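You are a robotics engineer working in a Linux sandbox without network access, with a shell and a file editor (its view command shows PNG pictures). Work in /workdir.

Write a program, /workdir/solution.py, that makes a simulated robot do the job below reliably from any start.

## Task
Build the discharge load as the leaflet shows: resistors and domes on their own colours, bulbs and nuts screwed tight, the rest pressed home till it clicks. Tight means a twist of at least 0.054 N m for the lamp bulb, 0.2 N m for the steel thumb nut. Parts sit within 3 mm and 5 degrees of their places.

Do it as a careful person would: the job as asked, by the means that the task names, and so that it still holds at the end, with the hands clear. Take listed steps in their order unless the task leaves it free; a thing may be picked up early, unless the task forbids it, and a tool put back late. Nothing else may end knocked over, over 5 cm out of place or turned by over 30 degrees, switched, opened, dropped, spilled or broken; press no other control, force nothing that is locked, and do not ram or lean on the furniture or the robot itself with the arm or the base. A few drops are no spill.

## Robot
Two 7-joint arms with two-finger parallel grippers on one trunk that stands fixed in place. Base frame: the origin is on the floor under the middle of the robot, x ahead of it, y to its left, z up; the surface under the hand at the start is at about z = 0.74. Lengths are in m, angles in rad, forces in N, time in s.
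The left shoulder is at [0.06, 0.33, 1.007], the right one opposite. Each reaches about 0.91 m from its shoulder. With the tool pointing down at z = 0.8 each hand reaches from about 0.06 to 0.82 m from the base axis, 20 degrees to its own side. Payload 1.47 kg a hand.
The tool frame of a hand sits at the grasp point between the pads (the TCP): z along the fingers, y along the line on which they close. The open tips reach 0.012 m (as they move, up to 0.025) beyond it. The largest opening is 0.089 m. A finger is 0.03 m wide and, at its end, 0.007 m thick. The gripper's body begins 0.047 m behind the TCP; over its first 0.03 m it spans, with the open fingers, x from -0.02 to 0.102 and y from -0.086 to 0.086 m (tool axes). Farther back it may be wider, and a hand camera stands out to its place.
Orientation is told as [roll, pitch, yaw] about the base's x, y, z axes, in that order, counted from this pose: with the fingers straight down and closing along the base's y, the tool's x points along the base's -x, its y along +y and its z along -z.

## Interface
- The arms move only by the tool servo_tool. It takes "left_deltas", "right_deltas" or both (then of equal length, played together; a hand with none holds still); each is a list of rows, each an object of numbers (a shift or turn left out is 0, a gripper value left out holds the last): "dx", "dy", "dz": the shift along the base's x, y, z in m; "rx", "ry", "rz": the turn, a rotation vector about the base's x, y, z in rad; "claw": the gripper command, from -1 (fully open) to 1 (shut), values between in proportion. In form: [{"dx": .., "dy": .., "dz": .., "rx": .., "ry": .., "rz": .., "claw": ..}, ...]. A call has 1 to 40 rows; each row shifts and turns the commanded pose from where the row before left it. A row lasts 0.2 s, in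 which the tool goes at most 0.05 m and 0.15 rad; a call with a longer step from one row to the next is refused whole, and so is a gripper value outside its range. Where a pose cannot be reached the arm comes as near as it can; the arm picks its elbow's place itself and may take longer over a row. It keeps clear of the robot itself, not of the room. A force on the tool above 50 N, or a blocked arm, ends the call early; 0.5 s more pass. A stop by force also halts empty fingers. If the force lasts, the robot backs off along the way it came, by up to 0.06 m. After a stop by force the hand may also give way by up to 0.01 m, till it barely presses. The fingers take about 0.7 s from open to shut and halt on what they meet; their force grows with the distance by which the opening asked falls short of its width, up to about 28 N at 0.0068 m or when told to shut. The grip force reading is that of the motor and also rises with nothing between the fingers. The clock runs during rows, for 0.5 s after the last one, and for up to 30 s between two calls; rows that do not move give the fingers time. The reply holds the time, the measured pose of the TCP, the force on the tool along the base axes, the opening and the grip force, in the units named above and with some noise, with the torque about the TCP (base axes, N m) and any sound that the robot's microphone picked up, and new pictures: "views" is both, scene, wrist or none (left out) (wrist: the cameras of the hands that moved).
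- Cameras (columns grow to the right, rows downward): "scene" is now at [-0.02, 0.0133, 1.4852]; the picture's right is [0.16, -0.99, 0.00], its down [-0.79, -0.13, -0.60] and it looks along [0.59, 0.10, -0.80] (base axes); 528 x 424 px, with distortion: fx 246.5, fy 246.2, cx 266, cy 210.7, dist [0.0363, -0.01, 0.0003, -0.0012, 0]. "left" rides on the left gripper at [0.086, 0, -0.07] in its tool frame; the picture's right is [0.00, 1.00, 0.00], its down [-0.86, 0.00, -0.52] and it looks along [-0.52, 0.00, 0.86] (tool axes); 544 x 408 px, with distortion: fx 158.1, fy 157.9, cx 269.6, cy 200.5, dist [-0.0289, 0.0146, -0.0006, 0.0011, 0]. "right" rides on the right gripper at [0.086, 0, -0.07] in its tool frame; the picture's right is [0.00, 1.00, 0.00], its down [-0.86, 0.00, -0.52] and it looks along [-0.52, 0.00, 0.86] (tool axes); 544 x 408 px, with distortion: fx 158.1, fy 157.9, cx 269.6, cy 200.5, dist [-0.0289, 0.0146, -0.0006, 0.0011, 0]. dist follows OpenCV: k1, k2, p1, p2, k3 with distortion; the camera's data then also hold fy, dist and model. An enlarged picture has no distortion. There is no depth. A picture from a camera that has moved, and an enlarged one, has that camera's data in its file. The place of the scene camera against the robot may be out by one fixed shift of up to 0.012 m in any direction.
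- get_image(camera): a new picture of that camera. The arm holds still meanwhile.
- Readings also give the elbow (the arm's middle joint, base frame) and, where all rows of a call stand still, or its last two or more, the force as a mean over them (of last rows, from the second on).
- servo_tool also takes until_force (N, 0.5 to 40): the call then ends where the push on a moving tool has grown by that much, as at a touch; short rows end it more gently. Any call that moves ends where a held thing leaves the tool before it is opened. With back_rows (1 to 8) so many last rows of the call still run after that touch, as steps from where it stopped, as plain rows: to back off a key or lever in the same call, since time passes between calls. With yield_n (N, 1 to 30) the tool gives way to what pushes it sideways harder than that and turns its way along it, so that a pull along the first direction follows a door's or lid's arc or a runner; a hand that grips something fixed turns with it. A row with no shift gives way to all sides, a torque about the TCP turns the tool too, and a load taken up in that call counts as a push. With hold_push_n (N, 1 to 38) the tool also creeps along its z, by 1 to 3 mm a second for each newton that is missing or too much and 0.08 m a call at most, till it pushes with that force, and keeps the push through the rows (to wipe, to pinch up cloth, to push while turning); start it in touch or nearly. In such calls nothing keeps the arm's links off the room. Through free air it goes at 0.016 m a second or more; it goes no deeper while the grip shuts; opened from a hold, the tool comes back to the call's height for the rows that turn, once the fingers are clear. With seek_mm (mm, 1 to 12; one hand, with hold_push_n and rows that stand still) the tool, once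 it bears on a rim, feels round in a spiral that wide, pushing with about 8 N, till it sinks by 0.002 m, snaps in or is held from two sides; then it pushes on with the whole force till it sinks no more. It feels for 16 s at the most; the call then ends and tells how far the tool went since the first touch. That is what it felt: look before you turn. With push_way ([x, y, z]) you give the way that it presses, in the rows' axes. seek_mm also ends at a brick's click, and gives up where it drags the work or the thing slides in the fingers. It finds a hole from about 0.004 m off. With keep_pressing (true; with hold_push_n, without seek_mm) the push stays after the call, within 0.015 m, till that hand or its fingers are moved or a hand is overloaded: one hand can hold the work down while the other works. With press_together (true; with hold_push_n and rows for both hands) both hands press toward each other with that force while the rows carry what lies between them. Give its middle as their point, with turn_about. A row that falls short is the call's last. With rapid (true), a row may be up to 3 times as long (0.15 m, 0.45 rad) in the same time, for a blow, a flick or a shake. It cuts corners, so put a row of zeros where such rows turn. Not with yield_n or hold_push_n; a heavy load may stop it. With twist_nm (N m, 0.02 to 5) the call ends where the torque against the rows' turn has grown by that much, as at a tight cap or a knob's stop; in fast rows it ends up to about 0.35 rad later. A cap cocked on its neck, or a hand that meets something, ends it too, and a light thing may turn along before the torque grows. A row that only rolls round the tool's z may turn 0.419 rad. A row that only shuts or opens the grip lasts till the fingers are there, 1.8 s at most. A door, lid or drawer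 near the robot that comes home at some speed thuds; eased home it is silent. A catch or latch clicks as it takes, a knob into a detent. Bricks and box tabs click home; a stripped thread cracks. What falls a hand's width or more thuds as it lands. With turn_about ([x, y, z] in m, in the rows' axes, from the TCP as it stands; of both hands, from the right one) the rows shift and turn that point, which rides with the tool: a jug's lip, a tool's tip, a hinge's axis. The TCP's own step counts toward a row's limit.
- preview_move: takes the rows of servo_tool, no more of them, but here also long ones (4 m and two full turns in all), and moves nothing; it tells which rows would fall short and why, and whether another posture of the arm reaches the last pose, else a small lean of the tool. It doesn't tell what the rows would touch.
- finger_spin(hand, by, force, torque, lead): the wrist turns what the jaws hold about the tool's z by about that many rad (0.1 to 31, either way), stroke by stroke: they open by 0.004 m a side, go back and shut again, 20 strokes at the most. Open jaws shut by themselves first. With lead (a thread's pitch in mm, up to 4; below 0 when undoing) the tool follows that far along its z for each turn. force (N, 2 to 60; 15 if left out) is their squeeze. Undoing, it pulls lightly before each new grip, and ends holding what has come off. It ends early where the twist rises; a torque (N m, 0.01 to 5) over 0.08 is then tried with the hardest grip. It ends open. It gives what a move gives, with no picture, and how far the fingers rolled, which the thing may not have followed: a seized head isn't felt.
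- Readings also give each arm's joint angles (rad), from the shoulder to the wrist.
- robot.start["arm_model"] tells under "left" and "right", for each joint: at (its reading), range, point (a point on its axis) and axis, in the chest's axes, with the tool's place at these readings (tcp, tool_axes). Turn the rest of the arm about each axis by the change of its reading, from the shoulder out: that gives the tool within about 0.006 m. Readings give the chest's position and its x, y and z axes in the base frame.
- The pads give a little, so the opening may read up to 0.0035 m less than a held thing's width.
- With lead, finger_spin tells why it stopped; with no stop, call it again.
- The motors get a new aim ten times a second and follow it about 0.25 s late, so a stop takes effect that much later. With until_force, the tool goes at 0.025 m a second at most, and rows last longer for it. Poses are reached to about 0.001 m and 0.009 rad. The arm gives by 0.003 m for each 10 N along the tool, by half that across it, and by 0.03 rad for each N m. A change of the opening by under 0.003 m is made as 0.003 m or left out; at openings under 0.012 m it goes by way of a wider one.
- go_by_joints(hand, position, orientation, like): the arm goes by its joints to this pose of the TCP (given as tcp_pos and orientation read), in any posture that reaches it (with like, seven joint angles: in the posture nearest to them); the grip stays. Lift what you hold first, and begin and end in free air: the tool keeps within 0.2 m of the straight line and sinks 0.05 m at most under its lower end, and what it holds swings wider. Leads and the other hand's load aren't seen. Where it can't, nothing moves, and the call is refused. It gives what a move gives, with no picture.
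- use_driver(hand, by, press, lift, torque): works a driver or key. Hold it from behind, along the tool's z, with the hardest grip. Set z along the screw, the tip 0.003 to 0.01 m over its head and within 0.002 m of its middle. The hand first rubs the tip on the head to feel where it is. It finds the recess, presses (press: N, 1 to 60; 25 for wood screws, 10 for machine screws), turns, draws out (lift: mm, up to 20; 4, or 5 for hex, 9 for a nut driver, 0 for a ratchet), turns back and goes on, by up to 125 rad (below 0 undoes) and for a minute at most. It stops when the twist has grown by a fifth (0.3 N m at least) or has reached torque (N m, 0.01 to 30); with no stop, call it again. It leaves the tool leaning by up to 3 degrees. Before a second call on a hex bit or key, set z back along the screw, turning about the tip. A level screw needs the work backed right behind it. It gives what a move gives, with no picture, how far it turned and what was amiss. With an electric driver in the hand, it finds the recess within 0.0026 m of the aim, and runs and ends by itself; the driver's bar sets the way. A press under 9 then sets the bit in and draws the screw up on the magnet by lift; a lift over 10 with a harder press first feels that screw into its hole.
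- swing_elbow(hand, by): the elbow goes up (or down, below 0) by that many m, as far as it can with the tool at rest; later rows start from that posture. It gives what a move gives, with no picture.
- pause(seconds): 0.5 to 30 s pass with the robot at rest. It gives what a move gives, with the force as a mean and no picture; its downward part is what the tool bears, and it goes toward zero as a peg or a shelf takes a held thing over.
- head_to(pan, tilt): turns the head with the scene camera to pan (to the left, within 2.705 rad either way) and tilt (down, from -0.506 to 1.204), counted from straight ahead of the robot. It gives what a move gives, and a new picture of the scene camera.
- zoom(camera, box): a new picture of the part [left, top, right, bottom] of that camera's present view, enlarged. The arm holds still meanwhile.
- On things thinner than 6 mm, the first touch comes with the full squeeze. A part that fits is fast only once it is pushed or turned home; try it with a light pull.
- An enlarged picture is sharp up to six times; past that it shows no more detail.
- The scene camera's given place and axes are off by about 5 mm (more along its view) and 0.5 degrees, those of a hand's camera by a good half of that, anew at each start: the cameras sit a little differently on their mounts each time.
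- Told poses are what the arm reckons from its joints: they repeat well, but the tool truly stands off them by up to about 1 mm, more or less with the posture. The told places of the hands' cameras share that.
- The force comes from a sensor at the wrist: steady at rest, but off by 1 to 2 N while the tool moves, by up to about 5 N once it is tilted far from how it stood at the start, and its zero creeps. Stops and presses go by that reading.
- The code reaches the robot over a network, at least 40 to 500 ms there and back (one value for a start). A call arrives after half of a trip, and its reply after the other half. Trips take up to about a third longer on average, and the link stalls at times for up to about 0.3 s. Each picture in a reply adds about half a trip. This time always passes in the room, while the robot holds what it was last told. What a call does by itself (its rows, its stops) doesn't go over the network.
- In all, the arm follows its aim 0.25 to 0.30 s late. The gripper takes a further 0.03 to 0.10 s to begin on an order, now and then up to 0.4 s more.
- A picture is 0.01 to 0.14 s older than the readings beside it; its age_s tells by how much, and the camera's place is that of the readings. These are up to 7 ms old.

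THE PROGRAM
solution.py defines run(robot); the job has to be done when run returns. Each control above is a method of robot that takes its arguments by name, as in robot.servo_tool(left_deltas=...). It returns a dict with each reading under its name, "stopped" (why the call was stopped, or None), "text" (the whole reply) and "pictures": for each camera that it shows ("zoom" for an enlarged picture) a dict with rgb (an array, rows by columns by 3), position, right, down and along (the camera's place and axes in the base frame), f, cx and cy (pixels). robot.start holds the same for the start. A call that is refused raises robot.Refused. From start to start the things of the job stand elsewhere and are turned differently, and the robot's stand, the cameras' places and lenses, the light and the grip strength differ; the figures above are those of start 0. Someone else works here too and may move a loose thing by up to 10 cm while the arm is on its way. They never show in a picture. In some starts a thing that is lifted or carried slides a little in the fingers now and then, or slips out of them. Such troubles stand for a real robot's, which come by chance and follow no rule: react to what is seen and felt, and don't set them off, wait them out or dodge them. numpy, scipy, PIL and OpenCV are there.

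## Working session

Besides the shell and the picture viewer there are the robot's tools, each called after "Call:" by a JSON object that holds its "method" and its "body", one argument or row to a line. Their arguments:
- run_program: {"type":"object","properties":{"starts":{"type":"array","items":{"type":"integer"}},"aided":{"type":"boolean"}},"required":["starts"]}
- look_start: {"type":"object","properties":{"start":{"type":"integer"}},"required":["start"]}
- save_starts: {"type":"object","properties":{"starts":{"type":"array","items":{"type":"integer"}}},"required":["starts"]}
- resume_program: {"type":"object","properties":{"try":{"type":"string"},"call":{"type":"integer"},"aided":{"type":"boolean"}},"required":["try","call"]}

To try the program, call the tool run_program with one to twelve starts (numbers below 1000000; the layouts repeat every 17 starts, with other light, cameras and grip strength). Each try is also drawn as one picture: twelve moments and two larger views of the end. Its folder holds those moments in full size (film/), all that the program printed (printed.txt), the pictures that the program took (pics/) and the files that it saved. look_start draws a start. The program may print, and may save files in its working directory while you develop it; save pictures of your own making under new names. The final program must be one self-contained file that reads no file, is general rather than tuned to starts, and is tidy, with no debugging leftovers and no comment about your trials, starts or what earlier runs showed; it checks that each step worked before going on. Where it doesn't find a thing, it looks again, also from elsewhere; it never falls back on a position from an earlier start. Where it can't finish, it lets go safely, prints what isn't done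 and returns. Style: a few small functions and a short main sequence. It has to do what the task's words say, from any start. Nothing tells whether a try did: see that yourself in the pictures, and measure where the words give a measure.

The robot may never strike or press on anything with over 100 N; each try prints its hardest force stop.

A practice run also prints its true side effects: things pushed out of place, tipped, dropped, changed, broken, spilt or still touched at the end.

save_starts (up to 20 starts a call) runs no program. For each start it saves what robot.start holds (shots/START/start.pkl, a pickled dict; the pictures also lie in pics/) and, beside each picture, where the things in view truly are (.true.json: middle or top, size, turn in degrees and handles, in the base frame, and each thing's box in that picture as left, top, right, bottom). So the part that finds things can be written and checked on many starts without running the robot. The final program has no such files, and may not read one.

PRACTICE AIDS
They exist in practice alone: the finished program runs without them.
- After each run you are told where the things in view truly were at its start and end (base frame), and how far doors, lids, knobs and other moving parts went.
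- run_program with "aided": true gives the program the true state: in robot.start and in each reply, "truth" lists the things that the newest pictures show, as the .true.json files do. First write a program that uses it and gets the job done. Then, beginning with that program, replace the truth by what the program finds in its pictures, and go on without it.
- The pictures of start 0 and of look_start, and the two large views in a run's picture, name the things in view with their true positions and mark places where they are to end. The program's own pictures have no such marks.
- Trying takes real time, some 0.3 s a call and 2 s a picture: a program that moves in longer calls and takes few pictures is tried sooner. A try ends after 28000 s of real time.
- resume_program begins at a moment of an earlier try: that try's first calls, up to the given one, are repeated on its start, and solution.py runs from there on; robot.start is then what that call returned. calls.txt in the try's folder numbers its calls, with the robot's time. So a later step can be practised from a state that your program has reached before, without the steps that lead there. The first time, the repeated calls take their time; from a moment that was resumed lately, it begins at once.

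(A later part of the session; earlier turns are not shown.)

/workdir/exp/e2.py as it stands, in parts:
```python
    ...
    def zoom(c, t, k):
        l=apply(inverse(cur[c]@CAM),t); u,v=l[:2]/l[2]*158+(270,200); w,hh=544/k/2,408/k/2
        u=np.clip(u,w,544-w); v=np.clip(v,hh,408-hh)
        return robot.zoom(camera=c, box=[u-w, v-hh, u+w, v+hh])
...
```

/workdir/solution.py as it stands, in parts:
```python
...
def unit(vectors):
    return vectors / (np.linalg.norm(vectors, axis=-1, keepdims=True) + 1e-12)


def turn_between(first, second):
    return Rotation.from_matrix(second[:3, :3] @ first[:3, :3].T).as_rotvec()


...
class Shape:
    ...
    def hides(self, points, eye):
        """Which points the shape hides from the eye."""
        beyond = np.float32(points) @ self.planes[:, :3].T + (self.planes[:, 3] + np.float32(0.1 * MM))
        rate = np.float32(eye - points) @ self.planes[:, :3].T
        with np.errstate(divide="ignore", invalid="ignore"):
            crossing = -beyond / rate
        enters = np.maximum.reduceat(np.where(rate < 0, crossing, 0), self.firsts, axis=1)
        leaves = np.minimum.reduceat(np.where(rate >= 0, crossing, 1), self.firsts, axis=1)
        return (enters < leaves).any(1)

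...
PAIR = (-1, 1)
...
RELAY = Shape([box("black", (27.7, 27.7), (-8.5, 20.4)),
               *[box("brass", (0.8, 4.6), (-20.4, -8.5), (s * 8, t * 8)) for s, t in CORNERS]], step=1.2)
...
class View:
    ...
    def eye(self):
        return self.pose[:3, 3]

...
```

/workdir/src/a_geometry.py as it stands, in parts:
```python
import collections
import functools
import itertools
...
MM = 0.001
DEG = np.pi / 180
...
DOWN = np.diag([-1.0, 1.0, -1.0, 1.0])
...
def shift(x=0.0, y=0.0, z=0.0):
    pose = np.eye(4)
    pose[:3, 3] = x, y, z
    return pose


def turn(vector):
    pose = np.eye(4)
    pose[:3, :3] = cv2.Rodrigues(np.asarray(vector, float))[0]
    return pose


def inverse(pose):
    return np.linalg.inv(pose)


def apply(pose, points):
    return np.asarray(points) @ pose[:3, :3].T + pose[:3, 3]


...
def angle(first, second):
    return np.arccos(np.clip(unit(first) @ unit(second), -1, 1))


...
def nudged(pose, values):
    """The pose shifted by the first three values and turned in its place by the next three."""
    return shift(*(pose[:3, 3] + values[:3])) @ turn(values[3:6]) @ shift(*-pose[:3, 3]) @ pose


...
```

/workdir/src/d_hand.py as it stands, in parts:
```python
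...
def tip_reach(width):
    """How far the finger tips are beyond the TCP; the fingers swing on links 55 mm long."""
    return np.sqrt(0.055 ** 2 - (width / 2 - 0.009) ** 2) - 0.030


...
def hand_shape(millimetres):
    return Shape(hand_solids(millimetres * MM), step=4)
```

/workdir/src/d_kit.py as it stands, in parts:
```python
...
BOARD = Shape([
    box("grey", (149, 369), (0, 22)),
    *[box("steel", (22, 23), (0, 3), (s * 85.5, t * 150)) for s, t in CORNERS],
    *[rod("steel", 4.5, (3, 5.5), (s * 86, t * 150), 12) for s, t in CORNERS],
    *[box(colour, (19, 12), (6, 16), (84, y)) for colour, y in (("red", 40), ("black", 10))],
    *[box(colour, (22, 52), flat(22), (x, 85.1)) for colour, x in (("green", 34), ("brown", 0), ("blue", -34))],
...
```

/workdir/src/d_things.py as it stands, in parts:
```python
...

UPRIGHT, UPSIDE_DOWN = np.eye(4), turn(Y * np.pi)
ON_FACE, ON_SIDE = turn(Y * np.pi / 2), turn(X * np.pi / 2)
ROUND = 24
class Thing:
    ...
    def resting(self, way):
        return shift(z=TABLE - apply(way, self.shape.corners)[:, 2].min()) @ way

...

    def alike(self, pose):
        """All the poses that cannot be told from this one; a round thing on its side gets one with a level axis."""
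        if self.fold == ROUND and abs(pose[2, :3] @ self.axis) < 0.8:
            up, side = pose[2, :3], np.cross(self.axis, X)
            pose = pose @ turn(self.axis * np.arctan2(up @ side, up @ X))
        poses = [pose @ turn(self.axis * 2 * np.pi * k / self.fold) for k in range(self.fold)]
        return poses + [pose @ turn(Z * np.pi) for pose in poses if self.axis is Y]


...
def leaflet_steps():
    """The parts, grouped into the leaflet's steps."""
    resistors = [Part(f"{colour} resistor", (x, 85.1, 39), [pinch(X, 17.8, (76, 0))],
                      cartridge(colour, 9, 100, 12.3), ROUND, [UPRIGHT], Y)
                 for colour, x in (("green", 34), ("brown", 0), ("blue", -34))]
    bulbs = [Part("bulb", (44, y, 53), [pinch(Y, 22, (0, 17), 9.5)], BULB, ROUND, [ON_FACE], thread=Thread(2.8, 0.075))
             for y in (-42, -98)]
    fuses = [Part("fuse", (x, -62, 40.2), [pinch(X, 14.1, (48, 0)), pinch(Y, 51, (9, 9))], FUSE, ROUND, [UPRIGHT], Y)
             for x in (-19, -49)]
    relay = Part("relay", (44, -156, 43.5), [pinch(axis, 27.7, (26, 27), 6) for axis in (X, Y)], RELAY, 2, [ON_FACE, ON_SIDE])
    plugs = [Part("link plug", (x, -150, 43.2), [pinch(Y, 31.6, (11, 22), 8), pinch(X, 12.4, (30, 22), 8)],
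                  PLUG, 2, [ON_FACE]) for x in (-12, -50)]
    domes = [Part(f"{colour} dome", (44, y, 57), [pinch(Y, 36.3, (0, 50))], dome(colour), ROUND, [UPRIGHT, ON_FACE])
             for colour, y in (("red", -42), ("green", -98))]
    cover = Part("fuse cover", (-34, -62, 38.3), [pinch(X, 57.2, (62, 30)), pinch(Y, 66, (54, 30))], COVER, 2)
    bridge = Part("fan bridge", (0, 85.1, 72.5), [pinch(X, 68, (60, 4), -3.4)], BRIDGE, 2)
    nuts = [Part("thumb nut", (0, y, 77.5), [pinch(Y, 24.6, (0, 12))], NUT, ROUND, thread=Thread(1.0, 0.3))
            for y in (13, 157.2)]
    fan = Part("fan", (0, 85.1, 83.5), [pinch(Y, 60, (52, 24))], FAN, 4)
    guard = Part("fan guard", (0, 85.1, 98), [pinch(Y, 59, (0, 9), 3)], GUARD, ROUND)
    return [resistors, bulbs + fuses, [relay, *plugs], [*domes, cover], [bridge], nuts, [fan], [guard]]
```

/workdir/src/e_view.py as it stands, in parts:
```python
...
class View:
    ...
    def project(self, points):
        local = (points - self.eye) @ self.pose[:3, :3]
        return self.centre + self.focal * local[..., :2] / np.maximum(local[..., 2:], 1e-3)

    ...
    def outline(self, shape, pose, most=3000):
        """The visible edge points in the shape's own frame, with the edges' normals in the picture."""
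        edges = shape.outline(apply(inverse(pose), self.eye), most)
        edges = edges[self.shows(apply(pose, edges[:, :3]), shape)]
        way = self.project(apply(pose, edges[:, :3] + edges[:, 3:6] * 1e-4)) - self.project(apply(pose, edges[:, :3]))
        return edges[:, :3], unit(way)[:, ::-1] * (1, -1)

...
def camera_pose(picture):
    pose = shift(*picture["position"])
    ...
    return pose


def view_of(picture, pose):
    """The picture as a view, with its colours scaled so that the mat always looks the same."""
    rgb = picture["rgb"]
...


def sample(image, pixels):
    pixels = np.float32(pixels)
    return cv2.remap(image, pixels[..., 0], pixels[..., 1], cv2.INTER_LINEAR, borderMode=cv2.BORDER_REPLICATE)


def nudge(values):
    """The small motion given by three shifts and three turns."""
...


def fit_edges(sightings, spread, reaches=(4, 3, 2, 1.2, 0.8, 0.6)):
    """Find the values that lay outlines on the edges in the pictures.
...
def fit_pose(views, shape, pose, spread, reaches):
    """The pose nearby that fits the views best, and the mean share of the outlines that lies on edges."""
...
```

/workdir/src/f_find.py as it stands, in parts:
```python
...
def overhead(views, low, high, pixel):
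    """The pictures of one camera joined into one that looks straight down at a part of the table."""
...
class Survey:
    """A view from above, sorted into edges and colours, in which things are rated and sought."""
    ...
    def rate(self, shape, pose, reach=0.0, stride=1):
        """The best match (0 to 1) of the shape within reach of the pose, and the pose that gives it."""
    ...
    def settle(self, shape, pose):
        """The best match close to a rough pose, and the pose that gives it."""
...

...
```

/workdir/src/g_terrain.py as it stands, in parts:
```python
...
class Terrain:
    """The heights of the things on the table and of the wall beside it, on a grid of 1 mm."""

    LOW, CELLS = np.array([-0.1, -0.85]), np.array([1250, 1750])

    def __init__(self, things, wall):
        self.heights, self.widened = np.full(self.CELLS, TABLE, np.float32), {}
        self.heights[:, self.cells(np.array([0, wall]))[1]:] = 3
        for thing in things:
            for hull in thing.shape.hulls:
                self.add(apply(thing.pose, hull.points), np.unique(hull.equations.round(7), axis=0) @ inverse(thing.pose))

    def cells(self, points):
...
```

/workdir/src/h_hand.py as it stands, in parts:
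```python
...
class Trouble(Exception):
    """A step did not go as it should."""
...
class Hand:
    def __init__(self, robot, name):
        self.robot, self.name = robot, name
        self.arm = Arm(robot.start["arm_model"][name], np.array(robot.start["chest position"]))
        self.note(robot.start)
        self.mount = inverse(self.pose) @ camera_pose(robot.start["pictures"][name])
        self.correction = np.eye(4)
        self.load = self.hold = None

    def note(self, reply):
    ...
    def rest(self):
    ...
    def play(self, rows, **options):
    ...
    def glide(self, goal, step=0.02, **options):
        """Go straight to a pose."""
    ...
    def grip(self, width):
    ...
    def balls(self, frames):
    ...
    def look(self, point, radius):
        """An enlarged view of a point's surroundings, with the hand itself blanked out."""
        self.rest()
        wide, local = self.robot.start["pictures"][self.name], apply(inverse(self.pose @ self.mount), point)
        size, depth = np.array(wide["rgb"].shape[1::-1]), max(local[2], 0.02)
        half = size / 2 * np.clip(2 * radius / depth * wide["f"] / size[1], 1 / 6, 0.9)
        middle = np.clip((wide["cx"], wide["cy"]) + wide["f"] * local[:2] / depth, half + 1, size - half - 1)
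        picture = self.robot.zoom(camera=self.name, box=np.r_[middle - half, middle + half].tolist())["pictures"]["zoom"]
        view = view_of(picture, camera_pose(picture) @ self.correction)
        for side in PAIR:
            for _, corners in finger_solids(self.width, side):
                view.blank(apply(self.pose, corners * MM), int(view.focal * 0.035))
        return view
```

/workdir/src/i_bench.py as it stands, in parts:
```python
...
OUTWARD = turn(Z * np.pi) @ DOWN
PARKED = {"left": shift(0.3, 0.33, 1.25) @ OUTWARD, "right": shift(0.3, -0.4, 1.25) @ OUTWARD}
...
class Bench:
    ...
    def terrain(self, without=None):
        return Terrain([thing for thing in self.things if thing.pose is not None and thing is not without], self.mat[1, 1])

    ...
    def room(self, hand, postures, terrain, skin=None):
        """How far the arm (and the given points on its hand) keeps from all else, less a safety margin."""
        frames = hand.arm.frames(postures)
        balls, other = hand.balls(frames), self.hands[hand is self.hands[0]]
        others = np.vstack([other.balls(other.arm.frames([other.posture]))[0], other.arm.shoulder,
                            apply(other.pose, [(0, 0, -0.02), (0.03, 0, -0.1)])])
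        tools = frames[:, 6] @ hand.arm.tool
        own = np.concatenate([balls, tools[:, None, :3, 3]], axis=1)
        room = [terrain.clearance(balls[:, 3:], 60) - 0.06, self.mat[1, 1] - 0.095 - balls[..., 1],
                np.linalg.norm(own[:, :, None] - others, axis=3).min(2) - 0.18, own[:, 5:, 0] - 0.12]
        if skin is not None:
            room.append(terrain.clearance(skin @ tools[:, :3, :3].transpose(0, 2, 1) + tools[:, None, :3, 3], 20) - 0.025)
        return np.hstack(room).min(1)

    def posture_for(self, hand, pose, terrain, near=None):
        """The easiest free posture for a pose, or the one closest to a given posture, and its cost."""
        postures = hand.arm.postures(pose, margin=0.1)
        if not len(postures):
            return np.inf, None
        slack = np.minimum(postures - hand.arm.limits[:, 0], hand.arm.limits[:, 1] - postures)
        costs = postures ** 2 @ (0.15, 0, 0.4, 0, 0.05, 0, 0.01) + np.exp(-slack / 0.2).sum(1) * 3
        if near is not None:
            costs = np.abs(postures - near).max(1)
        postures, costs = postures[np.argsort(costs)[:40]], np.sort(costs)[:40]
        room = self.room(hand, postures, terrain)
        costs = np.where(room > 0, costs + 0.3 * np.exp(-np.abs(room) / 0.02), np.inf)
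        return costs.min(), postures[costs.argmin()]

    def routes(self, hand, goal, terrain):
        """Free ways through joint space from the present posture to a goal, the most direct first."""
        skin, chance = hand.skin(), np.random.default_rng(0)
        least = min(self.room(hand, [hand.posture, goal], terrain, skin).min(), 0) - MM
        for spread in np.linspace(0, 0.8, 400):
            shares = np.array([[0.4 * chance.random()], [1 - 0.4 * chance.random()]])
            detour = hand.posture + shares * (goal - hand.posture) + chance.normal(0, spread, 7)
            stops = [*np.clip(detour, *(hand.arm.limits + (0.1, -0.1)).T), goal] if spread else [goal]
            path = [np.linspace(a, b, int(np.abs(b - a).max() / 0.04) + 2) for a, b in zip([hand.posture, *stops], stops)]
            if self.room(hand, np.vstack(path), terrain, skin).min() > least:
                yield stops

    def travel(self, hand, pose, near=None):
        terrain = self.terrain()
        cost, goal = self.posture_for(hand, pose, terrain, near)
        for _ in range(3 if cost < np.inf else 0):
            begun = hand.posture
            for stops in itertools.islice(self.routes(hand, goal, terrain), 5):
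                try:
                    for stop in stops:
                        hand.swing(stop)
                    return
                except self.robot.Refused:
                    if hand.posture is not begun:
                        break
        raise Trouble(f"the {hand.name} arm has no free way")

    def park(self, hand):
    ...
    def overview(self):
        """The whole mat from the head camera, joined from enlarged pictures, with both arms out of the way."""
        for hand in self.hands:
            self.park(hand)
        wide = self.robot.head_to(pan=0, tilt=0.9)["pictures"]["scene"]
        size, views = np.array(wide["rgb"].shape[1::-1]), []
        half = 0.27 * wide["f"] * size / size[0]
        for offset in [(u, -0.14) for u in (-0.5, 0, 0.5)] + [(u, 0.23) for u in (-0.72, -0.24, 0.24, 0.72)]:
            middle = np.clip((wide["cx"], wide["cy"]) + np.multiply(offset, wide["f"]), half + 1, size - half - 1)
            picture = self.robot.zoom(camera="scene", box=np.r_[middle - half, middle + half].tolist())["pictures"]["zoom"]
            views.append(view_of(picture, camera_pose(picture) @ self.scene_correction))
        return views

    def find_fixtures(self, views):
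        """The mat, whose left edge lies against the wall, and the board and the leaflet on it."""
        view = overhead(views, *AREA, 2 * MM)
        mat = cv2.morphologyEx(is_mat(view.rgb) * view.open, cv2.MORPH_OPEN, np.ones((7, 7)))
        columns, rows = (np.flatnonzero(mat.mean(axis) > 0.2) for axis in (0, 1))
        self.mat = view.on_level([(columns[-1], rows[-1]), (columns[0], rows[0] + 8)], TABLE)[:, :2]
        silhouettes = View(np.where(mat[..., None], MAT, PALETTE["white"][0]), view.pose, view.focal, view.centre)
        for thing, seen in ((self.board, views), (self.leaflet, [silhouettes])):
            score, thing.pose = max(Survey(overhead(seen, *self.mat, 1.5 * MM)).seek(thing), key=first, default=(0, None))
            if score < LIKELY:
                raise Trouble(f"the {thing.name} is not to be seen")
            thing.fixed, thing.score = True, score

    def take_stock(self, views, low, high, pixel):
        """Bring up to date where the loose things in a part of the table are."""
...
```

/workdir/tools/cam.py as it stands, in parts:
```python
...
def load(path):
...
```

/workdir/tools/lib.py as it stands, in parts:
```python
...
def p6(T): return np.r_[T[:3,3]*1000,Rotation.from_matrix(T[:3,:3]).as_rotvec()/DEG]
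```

```bash
cd /workdir; python - <<'E'
s=open('/workdir/src/d_things.py').read()
s=s.replace("TABLE - apply(way, self.shape.corners)[:, 2].min()) @ way","TABLE - np.min(self.shape.corners @ way[2, :3])) @ way")
s=s.replace("BRIDGE, 2)","BRIDGE, 2, [ON_STAND])").replace("UPRIGHT, UPSIDE_DOWN = np.eye(4), turn(Y * np.pi)","UPRIGHT, UPSIDE_DOWN, ON_STAND = np.eye(4), turn(Y * np.pi), shift(z=0.016)")
open('/workdir/src/d_things.py','w').write(s)
s=open('/workdir/src/g_terrain.py').read()
s=s.replace("The heights of the things on the table and of the wall beside it, on","The heights of the things on the table, on").replace("things, wall):","things):").replace("        self.heights[:, self.cells(np.array([0, wall]))[1]:] = 3\n","")
open('/workdir/src/g_terrain.py','w').write(s)
s=open('/workdir/src/i_bench.py').read()
s=s.replace("thing is not without], self.mat[1, 1])","thing is not without])\n\n    @property\n    def wall(self):\n        return self.mat[1, 1]")
old=s[s.index('        room = [terrain.clearance(balls'):s.index('    def posture_for')]
s=s.replace(old,'''        room = [terrain.clearance(balls[:, 3:], 60) - 0.06, self.wall - 0.09 - balls[..., 1],
                np.linalg.norm(own[:, :, None] - others, axis=3).min(2) - 0.18, own[:, 5:, 0] - 0.12]
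        if skin is not None:
            skin = skin @ tools[:, :3, :3].transpose(0, 2, 1) + tools[:, None, :3, 3]
            room += [terrain.clearance(skin, 20) - 0.025, self.wall - 0.03 - skin[..., 1]]
        return np.transpose([kind.min(1) for kind in room])

''')
s=s.replace("keeps from all else, less a safety margin","keeps from each kind of obstacle, less a margin")
s=s.replace("room = self.room(hand, postures, terrain)\n","room = self.room(hand, postures, terrain).min(1)\n")
s=s.replace("least = min(self.room(hand, [hand.posture, goal], terrain, skin).min(), 0) - MM","least = np.minimum(self.room(hand, [hand.posture, goal], terrain, skin).min(0), 0) - MM")
s=s.replace("if self.room(hand, np.vstack(path), terrain, skin).min() > least:","if np.all(self.room(hand, np.vstack(path), terrain, skin) > least):")
s=s.replace('''    def travel(self, hand, pose, near=None):
        terrain = self.terrain()
        cost, goal = self.posture_for(hand, pose, terrain, near)
''','''    def clear_over(self, hand, pose, terrain):
        """The pose, raised until the hand and its load are well clear of everything."""
        return shift(z=max(0, 0.035 - terrain.clearance(apply(pose, hand.skin()), 20).min())) @ pose

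    def travel(self, hand, pose, near=None):
        """Rise into free air and go to a pose, or to the lowest one in free air over it."""
        terrain = self.terrain()
        if (risen := self.clear_over(hand, hand.pose, terrain))[2, 3] > hand.pose[2, 3] + 5 * MM:
            hand.glide(risen)
        cost, goal = self.posture_for(hand, self.clear_over(hand, pose, terrain), terrain, near)
''')
s+='''
    def sight_board(self, views):
        """Where the board seems to be in the views of one camera, as a view, points on the board and their pixels."""
        middle = self.board.pose[:2, 3]
        survey = Survey(overhead(views, middle - (0.2, 0.3), middle + (0.2, 0.3), MM))
        rough = survey.settle(BOARD, survey.rate(BOARD, self.board.pose, 0.05, 3)[1])[1]
        view = views[0] if len(views) == 1 else survey.view
        pose, share = fit_pose([view], BOARD, rough, [5 * MM] * 3 + [DEG] * 3, (5, 4, 3, 2, 1.2, 0.8, 0.6))
        points = view.outline(BOARD, pose)[0]
        note('board seen', p6(pose), share)
        return [(view, points, view.project(apply(pose, points)))] if share > 0.35 else []

    def align(self, sightings, camera_spread, board_spread):
        """Move the board to where all sightings agree, and return the correction of the camera's pose."""
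        def misses(values):
            board, correction = nudged(self.board.pose, values[:6] * board_spread), nudge(values[6:] * camera_spread)
            gaps = [view.project(apply(view.pose @ inverse(view.pose @ correction) @ board, points)) - pixels
                    for view, points, pixels in sightings]
            return np.r_[np.vstack(gaps).ravel() / 5, values]

        values = least_squares(misses, np.zeros(12)).x
        self.board.pose = nudged(self.board.pose, values[:6] * board_spread)
        note('aligned', p6(self.board.pose), p6(nudge(values[6:] * camera_spread)), misses(values).std()*5)
        return nudge(values[6:] * camera_spread)

    def calibrate(self, hand):
        """Find how the hand's camera truly sits, from views of the board from several sides."""
        sightings = []
        for yaw, lean in ((-100, 0), (-40, 25), (0, -20), (40, 25), (100, 0)):
            middle = apply(self.board.pose, (-0.01, 0.03 * np.sign(hand.arm.shoulder[1]), 0.03))
            with contextlib.suppress(Trouble):
                self.travel(hand, shift(*middle) @ turn(Z * yaw * DEG) @ OUTWARD @ turn(Y * lean * DEG)
                            @ shift(-0.06, 0, -0.15))
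                sightings += self.sight_board([hand.look(middle, 0.15)])
        if len(sightings) < 2:
            raise Trouble(f"the {hand.name} hand does not see the board")
        hand.correction = hand.correction @ self.align(
            sightings, [4 * MM] * 3 + [0.5 * DEG] * 3, (0.03, 0.03, 0.5 * MM, 0.1 * DEG, 0.1 * DEG, 2 * DEG))
        self.park(hand)

    def get_ready(self):
        views = self.overview()
        self.find_fixtures(views)
        for hand in self.hands:
            self.calibrate(hand)
        self.scene_correction = self.align(self.sight_board(views), [8 * MM] * 3 + [0.6 * DEG] * 3, np.zeros(6))
        views, board = self.overview(), self.board.pose
        self.find_fixtures(views)
        self.board.pose = board
        self.take_stock(views, *self.mat, MM)
'''
open('/workdir/src/i_bench.py','w').write(s)
s=open('/workdir/src/a_geometry.py').read()
s=s.replace("import functools","import contextlib\nimport functools")
open('/workdir/src/a_geometry.py','w').write(s)
E
cat > src/j_grasp.py <<'E'


# ---------------------------------------------------------------- choosing a grasp

GAP = 3 * MM
TIPS = np.array([(x, 0, z) for x in range(-32, 33, 4) for z in np.arange(-24, 26, 1.5)]) * MM
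Stance = collections.namedtuple("Stance", "part tool posture")
Plan = collections.namedtuple("Plan", "cost hand pinch pick place")
NO_PLAN = Plan(30, None, None, None, None)


@functools.cache
def jaws(width):
    """Points on the hand, both shut on this width and opened a little, counted from the middle of the shut tips."""
    shapes = [hand_shape(round(opening / MM)) for opening in (width, width + 2 * GAP)]
    return np.vstack([rows[:, :3] for shape in shapes for rows in (shape.edges, shape.faces)]) - Z * tip_reach(width)


def styles(part, pinch):
    """The tool's directions in the part's frame, each with the places for the tips and how poorly they hold."""
    for tilt, flip in itertools.product(np.arange(-180, 180, 7.5) * DEG, (0, np.pi)):
        if flip and part.fold == ROUND and np.allclose(pinch.frame[:3, 1] @ part.axis, 0):
            continue
        frame = pinch.frame @ turn(Y * tilt) @ DOWN @ turn(Z * flip)
        patch = apply(pinch.frame, pinch.patch)
        on_pad = apply(inverse(frame), patch) - TIPS[:, None]
        inset = np.minimum(0.015 - np.abs(on_pad[..., 0]), 0.02 - np.abs(on_pad[..., 2] + 0.02))
        usable = (inset.max(1) > 2.5 * MM) & (TIPS[:, 2] - apply(inverse(frame), part.shape.corners)[:, 2].min() < 0.052)
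        if usable.any():
            held = (inset[usable] > MM) / np.sum(inset[usable] > MM, axis=1, keepdims=True)
            middle = held @ patch
            spread = np.sqrt(np.abs(held @ patch ** 2 - middle ** 2).sum(1))
            yield frame, TIPS[usable], ((4 * MM / inset[usable].max(1)) ** 2 + (3.5 * MM / (spread + MM)) ** 2
                                        + middle ** 2 @ (1, 1, 0.1) / 0.01 ** 2)


def slant_cost(frame):
    """Hands that point down and close level are best; those that lean too far are ruled out."""
    slant, skew = angle(frame[:3, 2], -Z), abs(frame[2, 1])
    return (slant / (45 * DEG)) ** 2 + 4 * skew ** 2 if slant < 70 * DEG and skew < 0.6 else np.inf


def crowding(bench, terrain, width, frame, tips):
    """The cost of how near the hand comes to other things, for each place of the tips."""
    points, moves = apply(frame, jaws(width)), tips @ frame[:3, :3].T
    to_wall = bench.wall - points[:, 1].max() - moves[:, 1]
    costs = np.where(to_wall > 8 * MM, np.exp(-np.abs(to_wall) / 0.02), np.inf)
    near = points[terrain.clearance(points, 40) + moves[:, 2].min() < 6 * MM] + moves[:, None]
    for margin, cost in ((0, np.inf), (1, 3), (2, 1), (5, 0.5)):
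        clearance = terrain.clearance(near, margin).min(1, initial=1)
        costs += np.where(clearance < MM, cost, 0.5 * np.exp(-np.abs(clearance) / MM))
    return costs


def stances(bench, hand, terrain, width, grasp, tips, poses, allowance):
    """For each place of the tips, the cost of the best of the part's poses, and that pose with the arm's posture."""
    costs, chosen = np.full(len(tips), np.inf), np.full(len(tips), None)
    for pose in poses:
        frame = pose @ grasp
        if slant_cost(frame) < allowance:
            cost, posture = bench.posture_for(hand, frame @ shift(z=0.01 - tip_reach(width)), terrain)
            if (cost := cost + slant_cost(frame)) < min(allowance, costs.min() + 0.5):
                cost = cost + crowding(bench, terrain, width, frame, tips)
                for k in np.flatnonzero(cost < costs):
                    costs[k], chosen[k] = cost[k], Stance(pose, frame @ shift(*tips[k] - Z * tip_reach(width)), posture)
    return costs, chosen


def plan_move(bench, hands, part, sources, targets):
    """The best way to take the part from one of the sources to one of the targets in a single grasp."""
    terrain, best, options = bench.terrain(without=part), NO_PLAN, []
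    for pinch in part.pinches:
        for grasp, tips, costs in styles(part, pinch):
            slants = [min(slant_cost(pose @ grasp) for pose in poses) for poses in (sources, targets)]
            options.append((costs.min() + sum(slants), slants[1], pinch, grasp, tips, costs))
    for (least, slant, pinch, grasp, tips, costs), hand in itertools.product(sorted(options, key=first), hands):
        if least + 0.3 < best.cost:
            at_source, picks = stances(bench, hand, terrain, pinch.width, grasp, tips, sources, best.cost - costs.min() - slant)
            costs = costs + at_source
            at_target, places = stances(bench, hand, terrain, pinch.width, grasp, tips, targets, best.cost - costs.min())
            costs = costs + at_target
            best = min(best, Plan(costs.min(), hand, pinch, picks[costs.argmin()], places[costs.argmin()]), key=first)
    return best
E
cat > tmp/pl.py <<'E'
exec(open('/workdir/tools/lib.py').read())
def bench(i):
    class R: start=pickle.load(open(f'/workdir/shots/{i}/start.pkl','rb'))
    b=Bench(R); b.mat,poses=pickle.load(open(f'/workdir/tmp/lay{i}.pkl','rb'))
    for t,p in zip(b.things,poses): t.pose=p
    for h in b.hands: h.pose=PARKED[h.name]
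    for h in b.hands*2: 
        q=b.posture_for(h,h.pose,b.terrain())[1]; h.posture=q
    return b
def desc(p):
    if p.hand is None: return 'NONE'
    return f'{p.cost:.1f} {p.hand.name[0]} w{p.pinch.width*1000:.0f} tilt {angle(p.pick.tool[:3,2],-Z)/DEG*np.sign(p.pick.tool[2,0]+1e-6):.0f}/{angle(p.place.tool[:3,2],-Z)/DEG*np.sign(p.place.tool[2,0]+1e-6):.0f} hold {p6(inverse(p.pick.tool)@p.pick.part)[:3].round()}'
if __name__=='__main__':
  for i in map(int,sys.argv[1:]):
    b=bench(i)
    for part in b.parts:
        t=time.time(); seat=b.board.pose@part.seat
        p=plan_move(b,b.hands,part,part.alike(part.pose),part.alike(seat))
        print(i,part.name,part.pose[:2,3],desc(p),f'{time.time()-t:.1f}s',*([p.pick.posture.round(1),p.place.posture.round(1)] if p.hand else []),flush=True)
        part.pose=seat
E
python tmp/pl.py 0
```

```text
0 green resistor [0.48 0.22] 0.8 l w18 tilt 0/-1 hold [-0.  0. 19.] 1.7s [ 0.2  0.3  0.1  2.4 -0.   0.5 -1.2] [ 0.2  0.6  0.   1.7 -0.   0.8 -1.4]
0 brown resistor [0.43 0.37] 1.5 l w18 tilt 0/-1 hold [ 0.  0. 19.] 3.5s [-0.1  0.1  0.   2.6 -0.   0.4  0.3] [ 0.1  0.5  0.1  1.8 -0.1  0.8 -1.3]
0 blue resistor [0.44 0.45] 1.5 l w18 tilt 0/-1 hold [ 0.  0. 19.] 2.9s [-0.2  0.2 -0.1  2.5  0.   0.5 -0.5] [ 0.2  0.4  0.   2.  -0.   0.7 -1.3]
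0 bulb [ 0.41 -0.04] 3.6 l w22 tilt 53/-37 hold [-2.  0. 27.] 3.5s [ 0.1  0.8  0.2  2.2 -1.4 -0.8  0.2] [0.1 0.8 0.1 1.4 0.6 1.1 1.1]
0 bulb [ 0.9  -0.19] NONE 0.3s
0 fuse [0.47 0.03] 2.6 l w51 tilt 0/1 hold [-4. -0. 21.] 104.4s [ 0.5  0.5  0.2  2.1 -0.1  0.6 -0.7] [ 0.4  0.6  0.1  1.7 -0.1  0.8  0.5]
0 fuse [ 0.5  -0.06] 2.9 l w51 tilt 8/-8 hold [ 8.  0. 21.] 107.5s [ 0.6  0.6  0.2  1.9 -0.1  0.5 -0.1] [ 0.4  0.6  0.1  1.7 -0.   1.   0.5]
0 relay [ 0.64 -0.12] 3.9 r w28 tilt 36/-53 hold [ 1.  0. 34.] 2.1s [ 0.   1.1  0.2  0.9  0.3  1.4 -2.3] [0.2 0.8 0.1 1.5 1.2 0.9 1. ]
0 link plug [ 0.43 -0.14] 4.1 r w32 tilt -37/53 hold [-2. -0. 34.] 2.6s [0.2 0.6 0.1 1.8 0.3 1.3 0.4] [ 0.8  0.8  0.1  1.9  1.2 -0.8 -0.6]
0 link plug [ 0.34 -0.01] 4.1 l w32 tilt -45/46 hold [ 2. -0. 32.] 2.3s [ 1.   0.6  0.3  1.9 -0.8  1.3 -0.4] [ 0.5  0.5  0.2  2.  -1.7  0.6  2.2]
0 red dome [ 0.72 -0.19] 3.0 r w36 tilt -30/61 hold [ 0. -0. 17.] 5.3s [ 0.4  1.2  0.   0.7 -0.5  1.5 -1. ] [ 0.8  1.   0.1  1.6  0.9 -0.7 -0.6]
0 green dome [ 0.46 -0.31] 2.7 r w36 tilt -45/45 hold [ 0.  0. 20.] 3.4s [ 0.3  0.4  0.1  2.3 -0.9  1.1 -0.5] [ 0.2  1.   0.2  1.2  0.8  1.1 -1.9]
0 fuse cover [ 0.75 -0.3 ] 0.5 r w66 tilt 0/1 hold [-0.  0. 22.] 1.1s [ 0.   1.   0.   1.  -0.   1.1 -1. ] [ 0.6  0.8  0.1  1.3 -0.1  1.   0.7]
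0 fan bridge [0.73 0.39] NONE 1.2s
0 thumb nut [ 0.63 -0.36] 1.9 r w25 tilt 8/8 hold [-8.  0. 22.] 2.8s [-0.   0.5 -0.   2.  -0.   0.5  0.1] [ 0.6  1.   0.1  1.  -0.1  1.1 -0.3]
0 thumb nut [ 0.76 -0.06] 2.8 l w25 tilt 23/23 hold [-12.  -0.  22.] 4.7s [ 0.5  1.2  0.1  0.9 -0.   0.7 -0.1] [ 0.   0.3  0.   2.3  0.3  0.2 -0.5]
0 fan [0.55 0.61] 0.4 l w60 tilt 0/1 hold [-0.  0. 19.] 0.4s [-0.4  0.6 -0.1  1.8  0.1  0.7 -1.3] [ 0.1  0.5  0.1  1.8 -0.   0.8  0.2]
0 fan guard [0.69 0.55] 2.1 l w59 tilt 1/1 hold [ 4. -0. 21.] 3.3s [-0.3  0.9 -0.1  1.2  0.1  1.   0. ] [ 0.2  0.4  0.   1.8 -0.   0.9 -0. ]
```

```bash
cd /workdir; python - <<'E'
s=open('/workdir/src/j_grasp.py').read()
old=s[s.index('    for tilt, flip in'):s.index('        frame = pinch.frame @ turn(Y * tilt)')]
s=s.replace(old,'''    tilts, flips = np.arange(-180, 180, 7.5) * DEG, (0, np.pi)
    if part.axis is Y:
        tilts, flips = tilts[np.abs(tilts) < (0.01 if pinch.frame[1, 1] > 0.9 else 1.3)], [0]
    elif part.fold > 1:
        flips = [0]
    for tilt, flip in itertools.product(tilts, flips):
''')
s=s.replace("    tilts, flips = np.arange(-180, 180, 7.5) * DEG, (0, np.pi)\n","    tilts = np.arange(-180, 180, 7.5) * DEG\n").replace("tilts, flips = tilts[np.abs(tilts) < (0.01 if pinch.frame[1, 1] > 0.9 else 1.3)], [0]\n    elif part.fold > 1:\n        flips = [0]\n    for tilt, flip in itertools.product(tilts, flips):","tilts = tilts[np.abs(tilts) < (0.01 if pinch.frame[1, 1] > 0.9 else 1.3)]\n    for tilt in tilts:").replace(" @ DOWN @ turn(Z * flip)"," @ DOWN")
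s=s.replace("    for pose in poses:\n        frame = pose @ grasp\n        if slant_cost(frame) < allowance:","    for pose in sorted(poses, key=lambda pose: slant_cost(pose @ grasp)):\n        frame = pose @ grasp\n        if slant_cost(frame) < min(allowance, costs.min() + 0.5):")
open('/workdir/src/j_grasp.py','w').write(s)
E
cat > src/k_pick.py <<'E'


# ---------------------------------------------------------------- picking a part up

FINE = (3, 2, 1.2, 0.8, 0.6)


def crossing(eyes, points):
    """The place nearest to all the lines from the eyes through the points, and how far they miss it."""
    across = np.array([np.eye(3) - np.outer(way, way) for way in unit(np.subtract(points, eyes))])
    place = np.linalg.solve(across.sum(0) + 1e-3 * np.eye(3), np.einsum("kij,kj->i", across, points) + 1e-3 * points[-1])
    return place, np.linalg.norm(np.einsum("kij,kj->ki", across, points - place), axis=1).max()


def refine(part, views):
    """Fit the part's pose to close views: flat on the mat, unless it clearly fits better raised or tilted."""
    fits = []
    for guess in part.lookalikes(part.pose):
        pose, share = fit_pose(views, part.shape, part.levelled(guess), (3 * MM, 3 * MM, MM, DEG, DEG, 6 * DEG), FINE)
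        fits.append((share + 0.04, pose))
        for tilt in [(0, 0)] if share > 0.65 else itertools.product((0, -0.3, 0.3), repeat=2):
            rough = nudged(guess, (0, 0, 0, *tilt, 0))
            fits.append(fit_pose(views, part.shape, rough, [4 * MM] * 3 + [15 * DEG] * 3, (4, 3, *FINE))[::-1])
    share, part.pose = max(fits, key=first)
    note('refined', part.name, p6(part.pose), np.array([f[0] for f in fits]).round(2)); show(views, [(part.shape, part.pose)])
    return share


def observe(bench, hand, part):
    """Take stock around a part from where the hand is. Returns a close view of it and where it seems to be."""
    middle = part.pose[:3, 3]
    bench.take_stock([hand.look(middle, 0.14)], middle[:2] - 0.2, middle[:2] + 0.2, 0.7 * MM)
    if part.pose is None:
        raise Trouble("it is no longer where it was")
    return hand.look(part.pose[:3, 3], part.shape.radius + 0.015), part.pose[:3, 3]


def close_in(bench, part, choose):
    """Bring a hand over the part, looking on the way. choose(hands) makes the plan, which is returned."""
    plan, looks = choose(bench.hands), []
    hand = plan.hand
    bench.park(bench.other(hand))
    hand.grip(max(0.07, plan.pinch.width + 2 * GAP))
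    for _ in range(6):
        inward = unit((hand.arm.shoulder - plan.pick.tool[:3, 3]) * (1, 1, 0))
        bench.travel(hand, plan.pick.tool if looks else shift(*0.07 * inward + 0.1 * Z) @ plan.pick.tool, plan.pick.posture)
        looks = [*looks[:1], observe(bench, hand, part)]
        views, places = zip(*looks)
        place, miss = crossing([view.eye for view in views], places)
        note('crossing', place, miss)
        if miss > 3 * MM or abs(place[2] - part.pose[2, 3] - 0.015) > 0.035:
            looks = []
        elif len(looks) > 1:
            part.pose = shift(*place - part.pose[:3, 3]) @ part.pose
            if refine(part, views) < 0.25:
                part.pose = None
                raise Trouble("it does not look like that part")
        plan = choose([hand])
        if len(looks) > 1 and np.linalg.norm(turn_between(hand.pose, plan.pick.tool)) < 0.3:
            return plan
    raise Trouble("it does not keep still")


def pick(bench, part, choose):
    plan = close_in(bench, part, choose)
    hand, tool = plan.hand, plan.pick.tool
    hand.grip(plan.pinch.width + 2 * GAP)
    hand.glide(shift(z=-0.025) @ bench.clear_over(hand, tool, bench.terrain()), until_force=8)
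    hand.glide(tool, 0.005, until_force=6)
    note('at grasp', p6(inverse(tool) @ hand.pose), hand.posture, plan.pick.posture)
    if hand.pose[2, 3] > tool[2, 3] + 3 * MM:
        raise Trouble("the fingers met something on the way down")
    hand.grip(0)
    hand.load, hand.hold, part.pose = part, inverse(hand.pose) @ plan.pick.part, None
    hand.hold[1, 3] = (inverse(tool) @ plan.pick.part)[1, 3]
    hand.glide(bench.clear_over(hand, hand.pose, bench.terrain()), 0.01)
    note('width', hand.width, plan.pinch.width)
    if abs(hand.width + MM - plan.pinch.width) > 4 * MM:
        raise Trouble("the fingers did not get hold of it")
    return plan
E
python - <<'E'
s=open('/workdir/src/d_things.py').read()
s=s.replace('''    def alike(self''','''    def levelled(self, pose):
        """The nearest pose in which it lies flat on the table."""
        up = pose[2, :3]
        if self.fold == ROUND:
            level = self.axis * np.sign(up @ self.axis) if abs(up @ self.axis) > 0.7 else up * (1 - self.axis)
        else:
            level = up * (np.abs(up) == np.abs(up).max())
        way = shift(*-pose[:3, 3]) @ pose @ turn(unit(np.cross(level, up)) * angle(level, up))
        return shift(*pose[:2, 3]) @ self.resting(way)

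    def lookalikes(self, pose):
        """The poses that only a close look tells from this one: the relay's blades may lie either way."""
        return [pose, pose @ turn(Z * np.pi / 2)] if self.shape is RELAY else [pose]

    def alike(self''')
open('/workdir/src/d_things.py','w').write(s)
s=open('/workdir/src/i_bench.py').read()
s=s.replace("self.hands[hand is self.hands[0]]","self.other(hand)").replace('''    @property
    def wall''','''    def other(self, hand):
        return self.hands[hand is self.hands[0]]

    @property
    def wall''')
open('/workdir/src/i_bench.py','w').write(s)
E
cat > exp/dev.py <<'E'


import pickle, time, traceback, base64, zlib, os
LOG = []
def p6(T): return np.r_[T[:3,3]*1000,Rotation.from_matrix(T[:3,:3]).as_rotvec()/DEG].round(1)
def note(*a):
    with open('notes.txt', 'a') as f: print(f'[{len(LOG)}]', *[round(float(x),4) if isinstance(x,float) else x for x in a], file=f)
def show(views, items, k=1):
    ims=[]
    for view in views:
        im=np.ascontiguousarray(np.clip(view.rgb*(0.6+0.4*view.open[...,None]),0,255).astype(np.uint8)[...,::-1])
        for shape,pose in items:
            p,n=view.outline(shape,pose)
            for a in view.project(apply(pose,p)): cv2.circle(im,(int(a[0]*16),int(a[1]*16)),8,(255,0,255),-1,cv2.LINE_AA,4)
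        ims.append(im)
    cv2.imwrite(f'v{len(LOG):04d}.jpg',np.hstack(ims),[1,92])
def desc(p):
    if p.hand is None: return 'NONE'
    return f'{p.cost:.1f} {p.hand.name[0]} w{p.pinch.width*1000:.0f} tilt {angle(p.pick.tool[:3,2],-Z)/DEG*np.sign(p.pick.tool[2,0]+1e-6):.0f}/{angle(p.place.tool[:3,2],-Z)/DEG*np.sign(p.place.tool[2,0]+1e-6):.0f} hold {p6(inverse(p.pick.tool)@p.pick.part)[:3].round()}'
def save(b):
    st=dict(mat=b.mat,sc=b.scene_correction,things=[{k:v for k,v in t.__dict__.items() if k in ('pose','fixed','done')} for t in b.things],hands=[(h.mount,h.correction,h.lens,h.load and b.things.index(h.load),h.hold) for h in b.hands])
    pickle.dump(st,open(f'state{len(LOG):04d}.pkl','wb'))
def restore(b,text):
    st=pickle.loads(zlib.decompress(base64.b64decode(text))); b.mat=st['mat']; b.scene_correction=st['sc']
    for t,d in zip(b.things,st['things']): t.__dict__.update(d)
    for h,(h.mount,h.correction,h.lens,l,h.hold) in zip(b.hands,st['hands']): h.load=l and b.things[l]
np.set_printoptions(precision=4, suppress=True, linewidth=200)
class Logged:
    def __init__(self, robot):
        self.r = robot; self.start = robot.start; self.Refused = robot.Refused
    def __getattr__(self, name):
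        def call(**kw):
            t = time.time()
            try: r = getattr(self.r, name)(**kw)
            except self.Refused as e:
                LOG.append((name, kw, {}, time.time() - t)); note('REFUSED', name, str(e)[:300]); raise
            s = {k: v for k, v in r.items() if k != 'pictures'}
            s['pictures'] = {c: {k: v for k, v in p.items() if k != 'rgb'} for c, p in r.get('pictures', {}).items()}
            LOG.append((name, kw, s, time.time() - t))
            if r.get('stopped'): note('stopped:', name, r['stopped'][:200])
            return r
        return call
def run(robot):
    t = time.time()
    try: main(Logged(robot))
    except Exception: note(traceback.format_exc()); print(traceback.format_exc()[-600:])
    finally:
        note('real time', time.time() - t, 'in calls', sum(l[3] for l in LOG))
        pickle.dump((robot.start, LOG), open('log.pkl', 'wb'))
E
python - <<'E'
s=open('/workdir/src/h_hand.py').read()
s=s.replace('''        self.mount = inverse(self.pose) @ camera_pose(robot.start["pictures"][name])
''','''        self.lens = Lens(robot.start["pictures"][name])
        self.mount = inverse(self.pose) @ camera_pose(robot.start["pictures"][name])
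''').replace('self.lens = Lens(robot.start["pictures"][name])\n        self.mount = inverse(self.pose) @ camera_pose(robot.start["pictures"][name])','picture = robot.get_image(camera=name)["pictures"][name]\n        self.lens, self.mount = lens_of(picture), inverse(self.pose) @ camera_pose(picture)')
old=s[s.index('        wide, local ='):s.index('        for side in PAIR')]
s=s.replace(old,'''        x, y, depth = apply(inverse(self.pose @ self.mount @ self.correction), point)
        view = enlarged(self.robot, self.name, self.lens, np.array([x, y, radius]) / max(depth, 0.02), self.correction)
''')
open('/workdir/src/h_hand.py','w').write(s)
s=open('/workdir/src/e_view.py').read()
s=s.replace('''def sample(image''','''def lens_of(picture):
    return picture["f"], np.array([picture["cx"], picture["cy"]]), np.array(picture["rgb"].shape[1::-1])


def enlarged(robot, camera, lens, aim, correction):
    """A new, enlarged view. The aim gives its middle (right, down) and half its height, all at unit distance."""
    focal, centre, size = lens
    half = size / 2 * np.clip(2 * aim[2] * focal / size[1], 1 / 6, 0.9)
    middle = np.clip(centre + np.multiply(focal, aim[:2]), half + 1, size - half - 1)
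    picture = robot.zoom(camera=camera, box=np.r_[middle - half, middle + half].tolist())["pictures"]["zoom"]
    return view_of(picture, camera_pose(picture) @ correction)


def sample(image''')
open('/workdir/src/e_view.py','w').write(s)
s=open('/workdir/src/i_bench.py').read()
old=s[s.index('        wide = self.robot.head_to'):s.index('    def find_fixtures')]
s=s.replace(old,'''        lens = lens_of(self.robot.head_to(pan=0, tilt=0.9)["pictures"]["scene"])
        aims = [(x, -0.14, 0.22) for x in (-0.5, 0, 0.5)] + [(x, 0.23, 0.22) for x in (-0.72, -0.24, 0.24, 0.72)]
        return [enlarged(self.robot, "scene", lens, aim, self.scene_correction) for aim in aims]

''')
open('/workdir/src/i_bench.py','w').write(s)
E
cat > exp/e4.py <<'E'

def inhand(bench, hand, part):
    seat = bench.board.pose @ part.seat
    view = hand.look(((hand.pose @ hand.hold)[:3, 3] + seat[:3,3])/2, part.shape.radius + 0.035)
    tool = hand.pose
    values, shares = fit_edges(lambda v: [(view, part.shape, tool @ nudged(hand.hold, v))], [2*MM,1*MM,2*MM,2*DEG,5*DEG,2*DEG], (4,3,*FINE))
    hand.hold = nudged(hand.hold, values)
    view.screens = [(part.shape, tool @ hand.hold)] + [(p.shape, p.pose) for p in bench.parts if p.fixed]
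    board, share = fit_pose([view], BOARD, bench.board.pose, [1*MM]*3+[0.2*DEG]*3, FINE)
    note('inhand', p6(nudge(values)), shares, 'board', p6(inverse(seat) @ board @ part.seat), share)
    show([view], [(part.shape, tool @ hand.hold), (BOARD, board)])
    return board @ inverse(bench.board.pose)

ENTRY = {'resistor':12,'fuse':10,'bulb':16,'relay':13,'plug':17,'dome':52,'cover':27,'bridge':20,'nut':16,'fan':8,'guard':7}
def main(robot):
    b = Bench(robot)
    b.get_ready(); save(b)
    for t in b.things: note(t.name, None if t.pose is None else p6(t.pose))
    for part in [b.parts[k] for k in (0,3,5,8)]:
        seat = b.board.pose @ part.seat
        def choose(hands):
            p = plan_move(b, hands, part, part.alike(part.pose), part.alike(seat)); note('plan', part.name, desc(p)); return p
        plan = pick(b, part, choose); hand = plan.hand
        b.travel(hand, plan.place.tool, plan.place.posture)
        entry = ENTRY[part.name.split()[-1]]*MM
        for k in range(2):
            target = inhand(b, hand, part) @ plan.place.part
            hand.glide(shift(z=entry+0.006) @ target @ inverse(hand.hold), 0.01)
        def where(tag, r): note(tag, p6(shift(*-target[:3,3]) @ hand.pose @ hand.hold @ inverse(target) @ shift(*target[:3,3])), hand.force, hand.width, '|', r['text'][:0], {k:v for k,v in r.items() if k not in robot.start and k!='pictures' and 'allow' not in k})
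        save(b)
        where('entry', hand.rest())
        where('touch', hand.glide(target @ inverse(hand.hold), 0.002, until_force=4))
        r=hand.play([{}]*10, hold_push_n=36, push_way=[0,0,-1], seek_mm=3); where('seek', r); note(r['text'])
        inhand(b, hand, part); where('after', hand.rest())
        hand.grip(plan.pinch.width + 2*GAP); hand.load=None; part.pose=seat; part.fixed=True
        hand.glide(b.clear_over(hand, hand.pose, b.terrain()), 0.01)
        v=hand.look(seat[:3,3], part.shape.radius+0.02); show([v],[(part.shape,seat)]); save(b)
E
cat > tools/mk.sh <<'E'
#!/bin/bash
# tools/mk.sh exp/file.py [state.pkl]
cd /workdir; cat src/*.py exp/dev.py $1 > solution.py
if [ -n "$2" ]; then python -c "
import base64,zlib,sys
print('STATE =',base64.b64encode(zlib.compress(open('$2','rb').read())))" >> solution.py; else echo "STATE = None" >> solution.py; fi
python -c "import ast;ast.parse(open('solution.py').read())"
E
chmod +x tools/mk.sh; tools/mk.sh exp/e4.py; python tmp/pl.py 0 | grep -E "fuse|resis"
```

```text
Traceback (most recent call last):
  File "/workdir/tmp/pl.py", line 15, in <module>
    b=bench(i)
  File "/workdir/tmp/pl.py", line 4, in bench
    b=Bench(R); b.mat,poses=pickle.load(open(f'/workdir/tmp/lay{i}.pkl','rb'))
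  File "/workdir/src/i_bench.py", line 14, in __init__
    self.hands = [Hand(robot, "left"), Hand(robot, "right")]
                  ~~~~^^^^^^^^^^^^^^^
  File "/workdir/src/h_hand.py", line 20, in __init__
    picture = robot.get_image(camera=name)["pictures"][name]
              ^^^^^^^^^^^^^^^
AttributeError: type object 'R' has no attribute 'get_image'
```

Call:
{"method": "run_program", "body": {
  "starts": [17]
}}

```text
start 17: the program ran to its end; ended at 358 s after 179 calls; force stops 0; side effects: none; picture: runs/008_start17/film.png
truly, at the start (base frame, m): fan bridge middle [0.705, 0.384, 0.761], turned -73.0 degrees; green power resistor middle [0.469, 0.224, 0.749], turned 99.0 degrees; brown power resistor middle [0.422, 0.37, 0.749], turned 23.0 degrees; blue power resistor middle [0.431, 0.445, 0.749], turned 170.0 degrees; cooling fan middle [0.539, 0.605, 0.752], turned -41.0 degrees; fan guard middle [0.678, 0.549, 0.748], turned 71.0 degrees; cartridge fuse middle [0.46, 0.029, 0.747], turned -170.0 degrees; lamp bulb middle [0.406, -0.041, 0.751], turned -87.0 degrees; red lamp dome middle [0.709, -0.192, 0.758], turned -90.0 degrees; link plug middle [0.329, -0.008, 0.746], turned -34.0 degrees; steel thumb nut middle [0.746, -0.063, 0.746], turned -144.0 degrees; cartridge fuse middle [0.488, -0.06, 0.747], turned 38.0 degrees; lamp bulb middle [0.891, -0.185, 0.751], turned -157.0 degrees; green lamp dome middle [0.452, -0.313, 0.758], turned -88.0 degrees; link plug middle [0.424, -0.138, 0.746], turned 75.0 degrees; steel thumb nut middle [0.623, -0.36, 0.746], turned -1.0 degrees
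truly, at the end (base frame, m): fan bridge middle [0.705, 0.384, 0.761], turned -73.0 degrees; green power resistor middle [0.637, 0.222, 0.779], turned 90.0 degrees; brown power resistor middle [0.422, 0.37, 0.749], turned 23.0 degrees; blue power resistor middle [0.431, 0.445, 0.749], turned 170.0 degrees; cooling fan middle [0.539, 0.605, 0.752], turned -41.0 degrees; fan guard middle [0.678, 0.549, 0.748], turned 71.0 degrees; cartridge fuse middle [0.584, 0.075, 0.781], turned -90.0 degrees; lamp bulb middle [0.647, 0.095, 0.803], turned 109.0 degrees; red lamp dome middle [0.709, -0.192, 0.758], turned -90.0 degrees; link plug middle [0.329, -0.008, 0.746], turned -34.0 degrees; cartridge fuse middle [0.488, -0.06, 0.747], turned 38.0 degrees; green lamp dome middle [0.452, -0.313, 0.758], turned -88.0 degrees; link plug middle [0.424, -0.138, 0.746], turned 75.0 degrees; steel thumb nut middle [0.623, -0.36, 0.746], turned -1.0 degrees; plug-in relay middle [0.627, -0.118, 0.762], turned -35.0 degrees; fuse cover middle [0.746, -0.303, 0.756], turned -29.0 degrees
Traceback (most recent call last):
  File "solution.py", line 1262, in run
    try: main(Logged(robot))
         ~~~~^^^^^^^^^^^^^^^
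  File "solution.py", line 1289, in main
    plan = pick(b, part, choose); hand = plan.hand
  File "solution.py", line 1209, in pick
    raise Trouble("the fingers met something on the way down")
<run_path>.Trouble: the fingers met something on the way down
```

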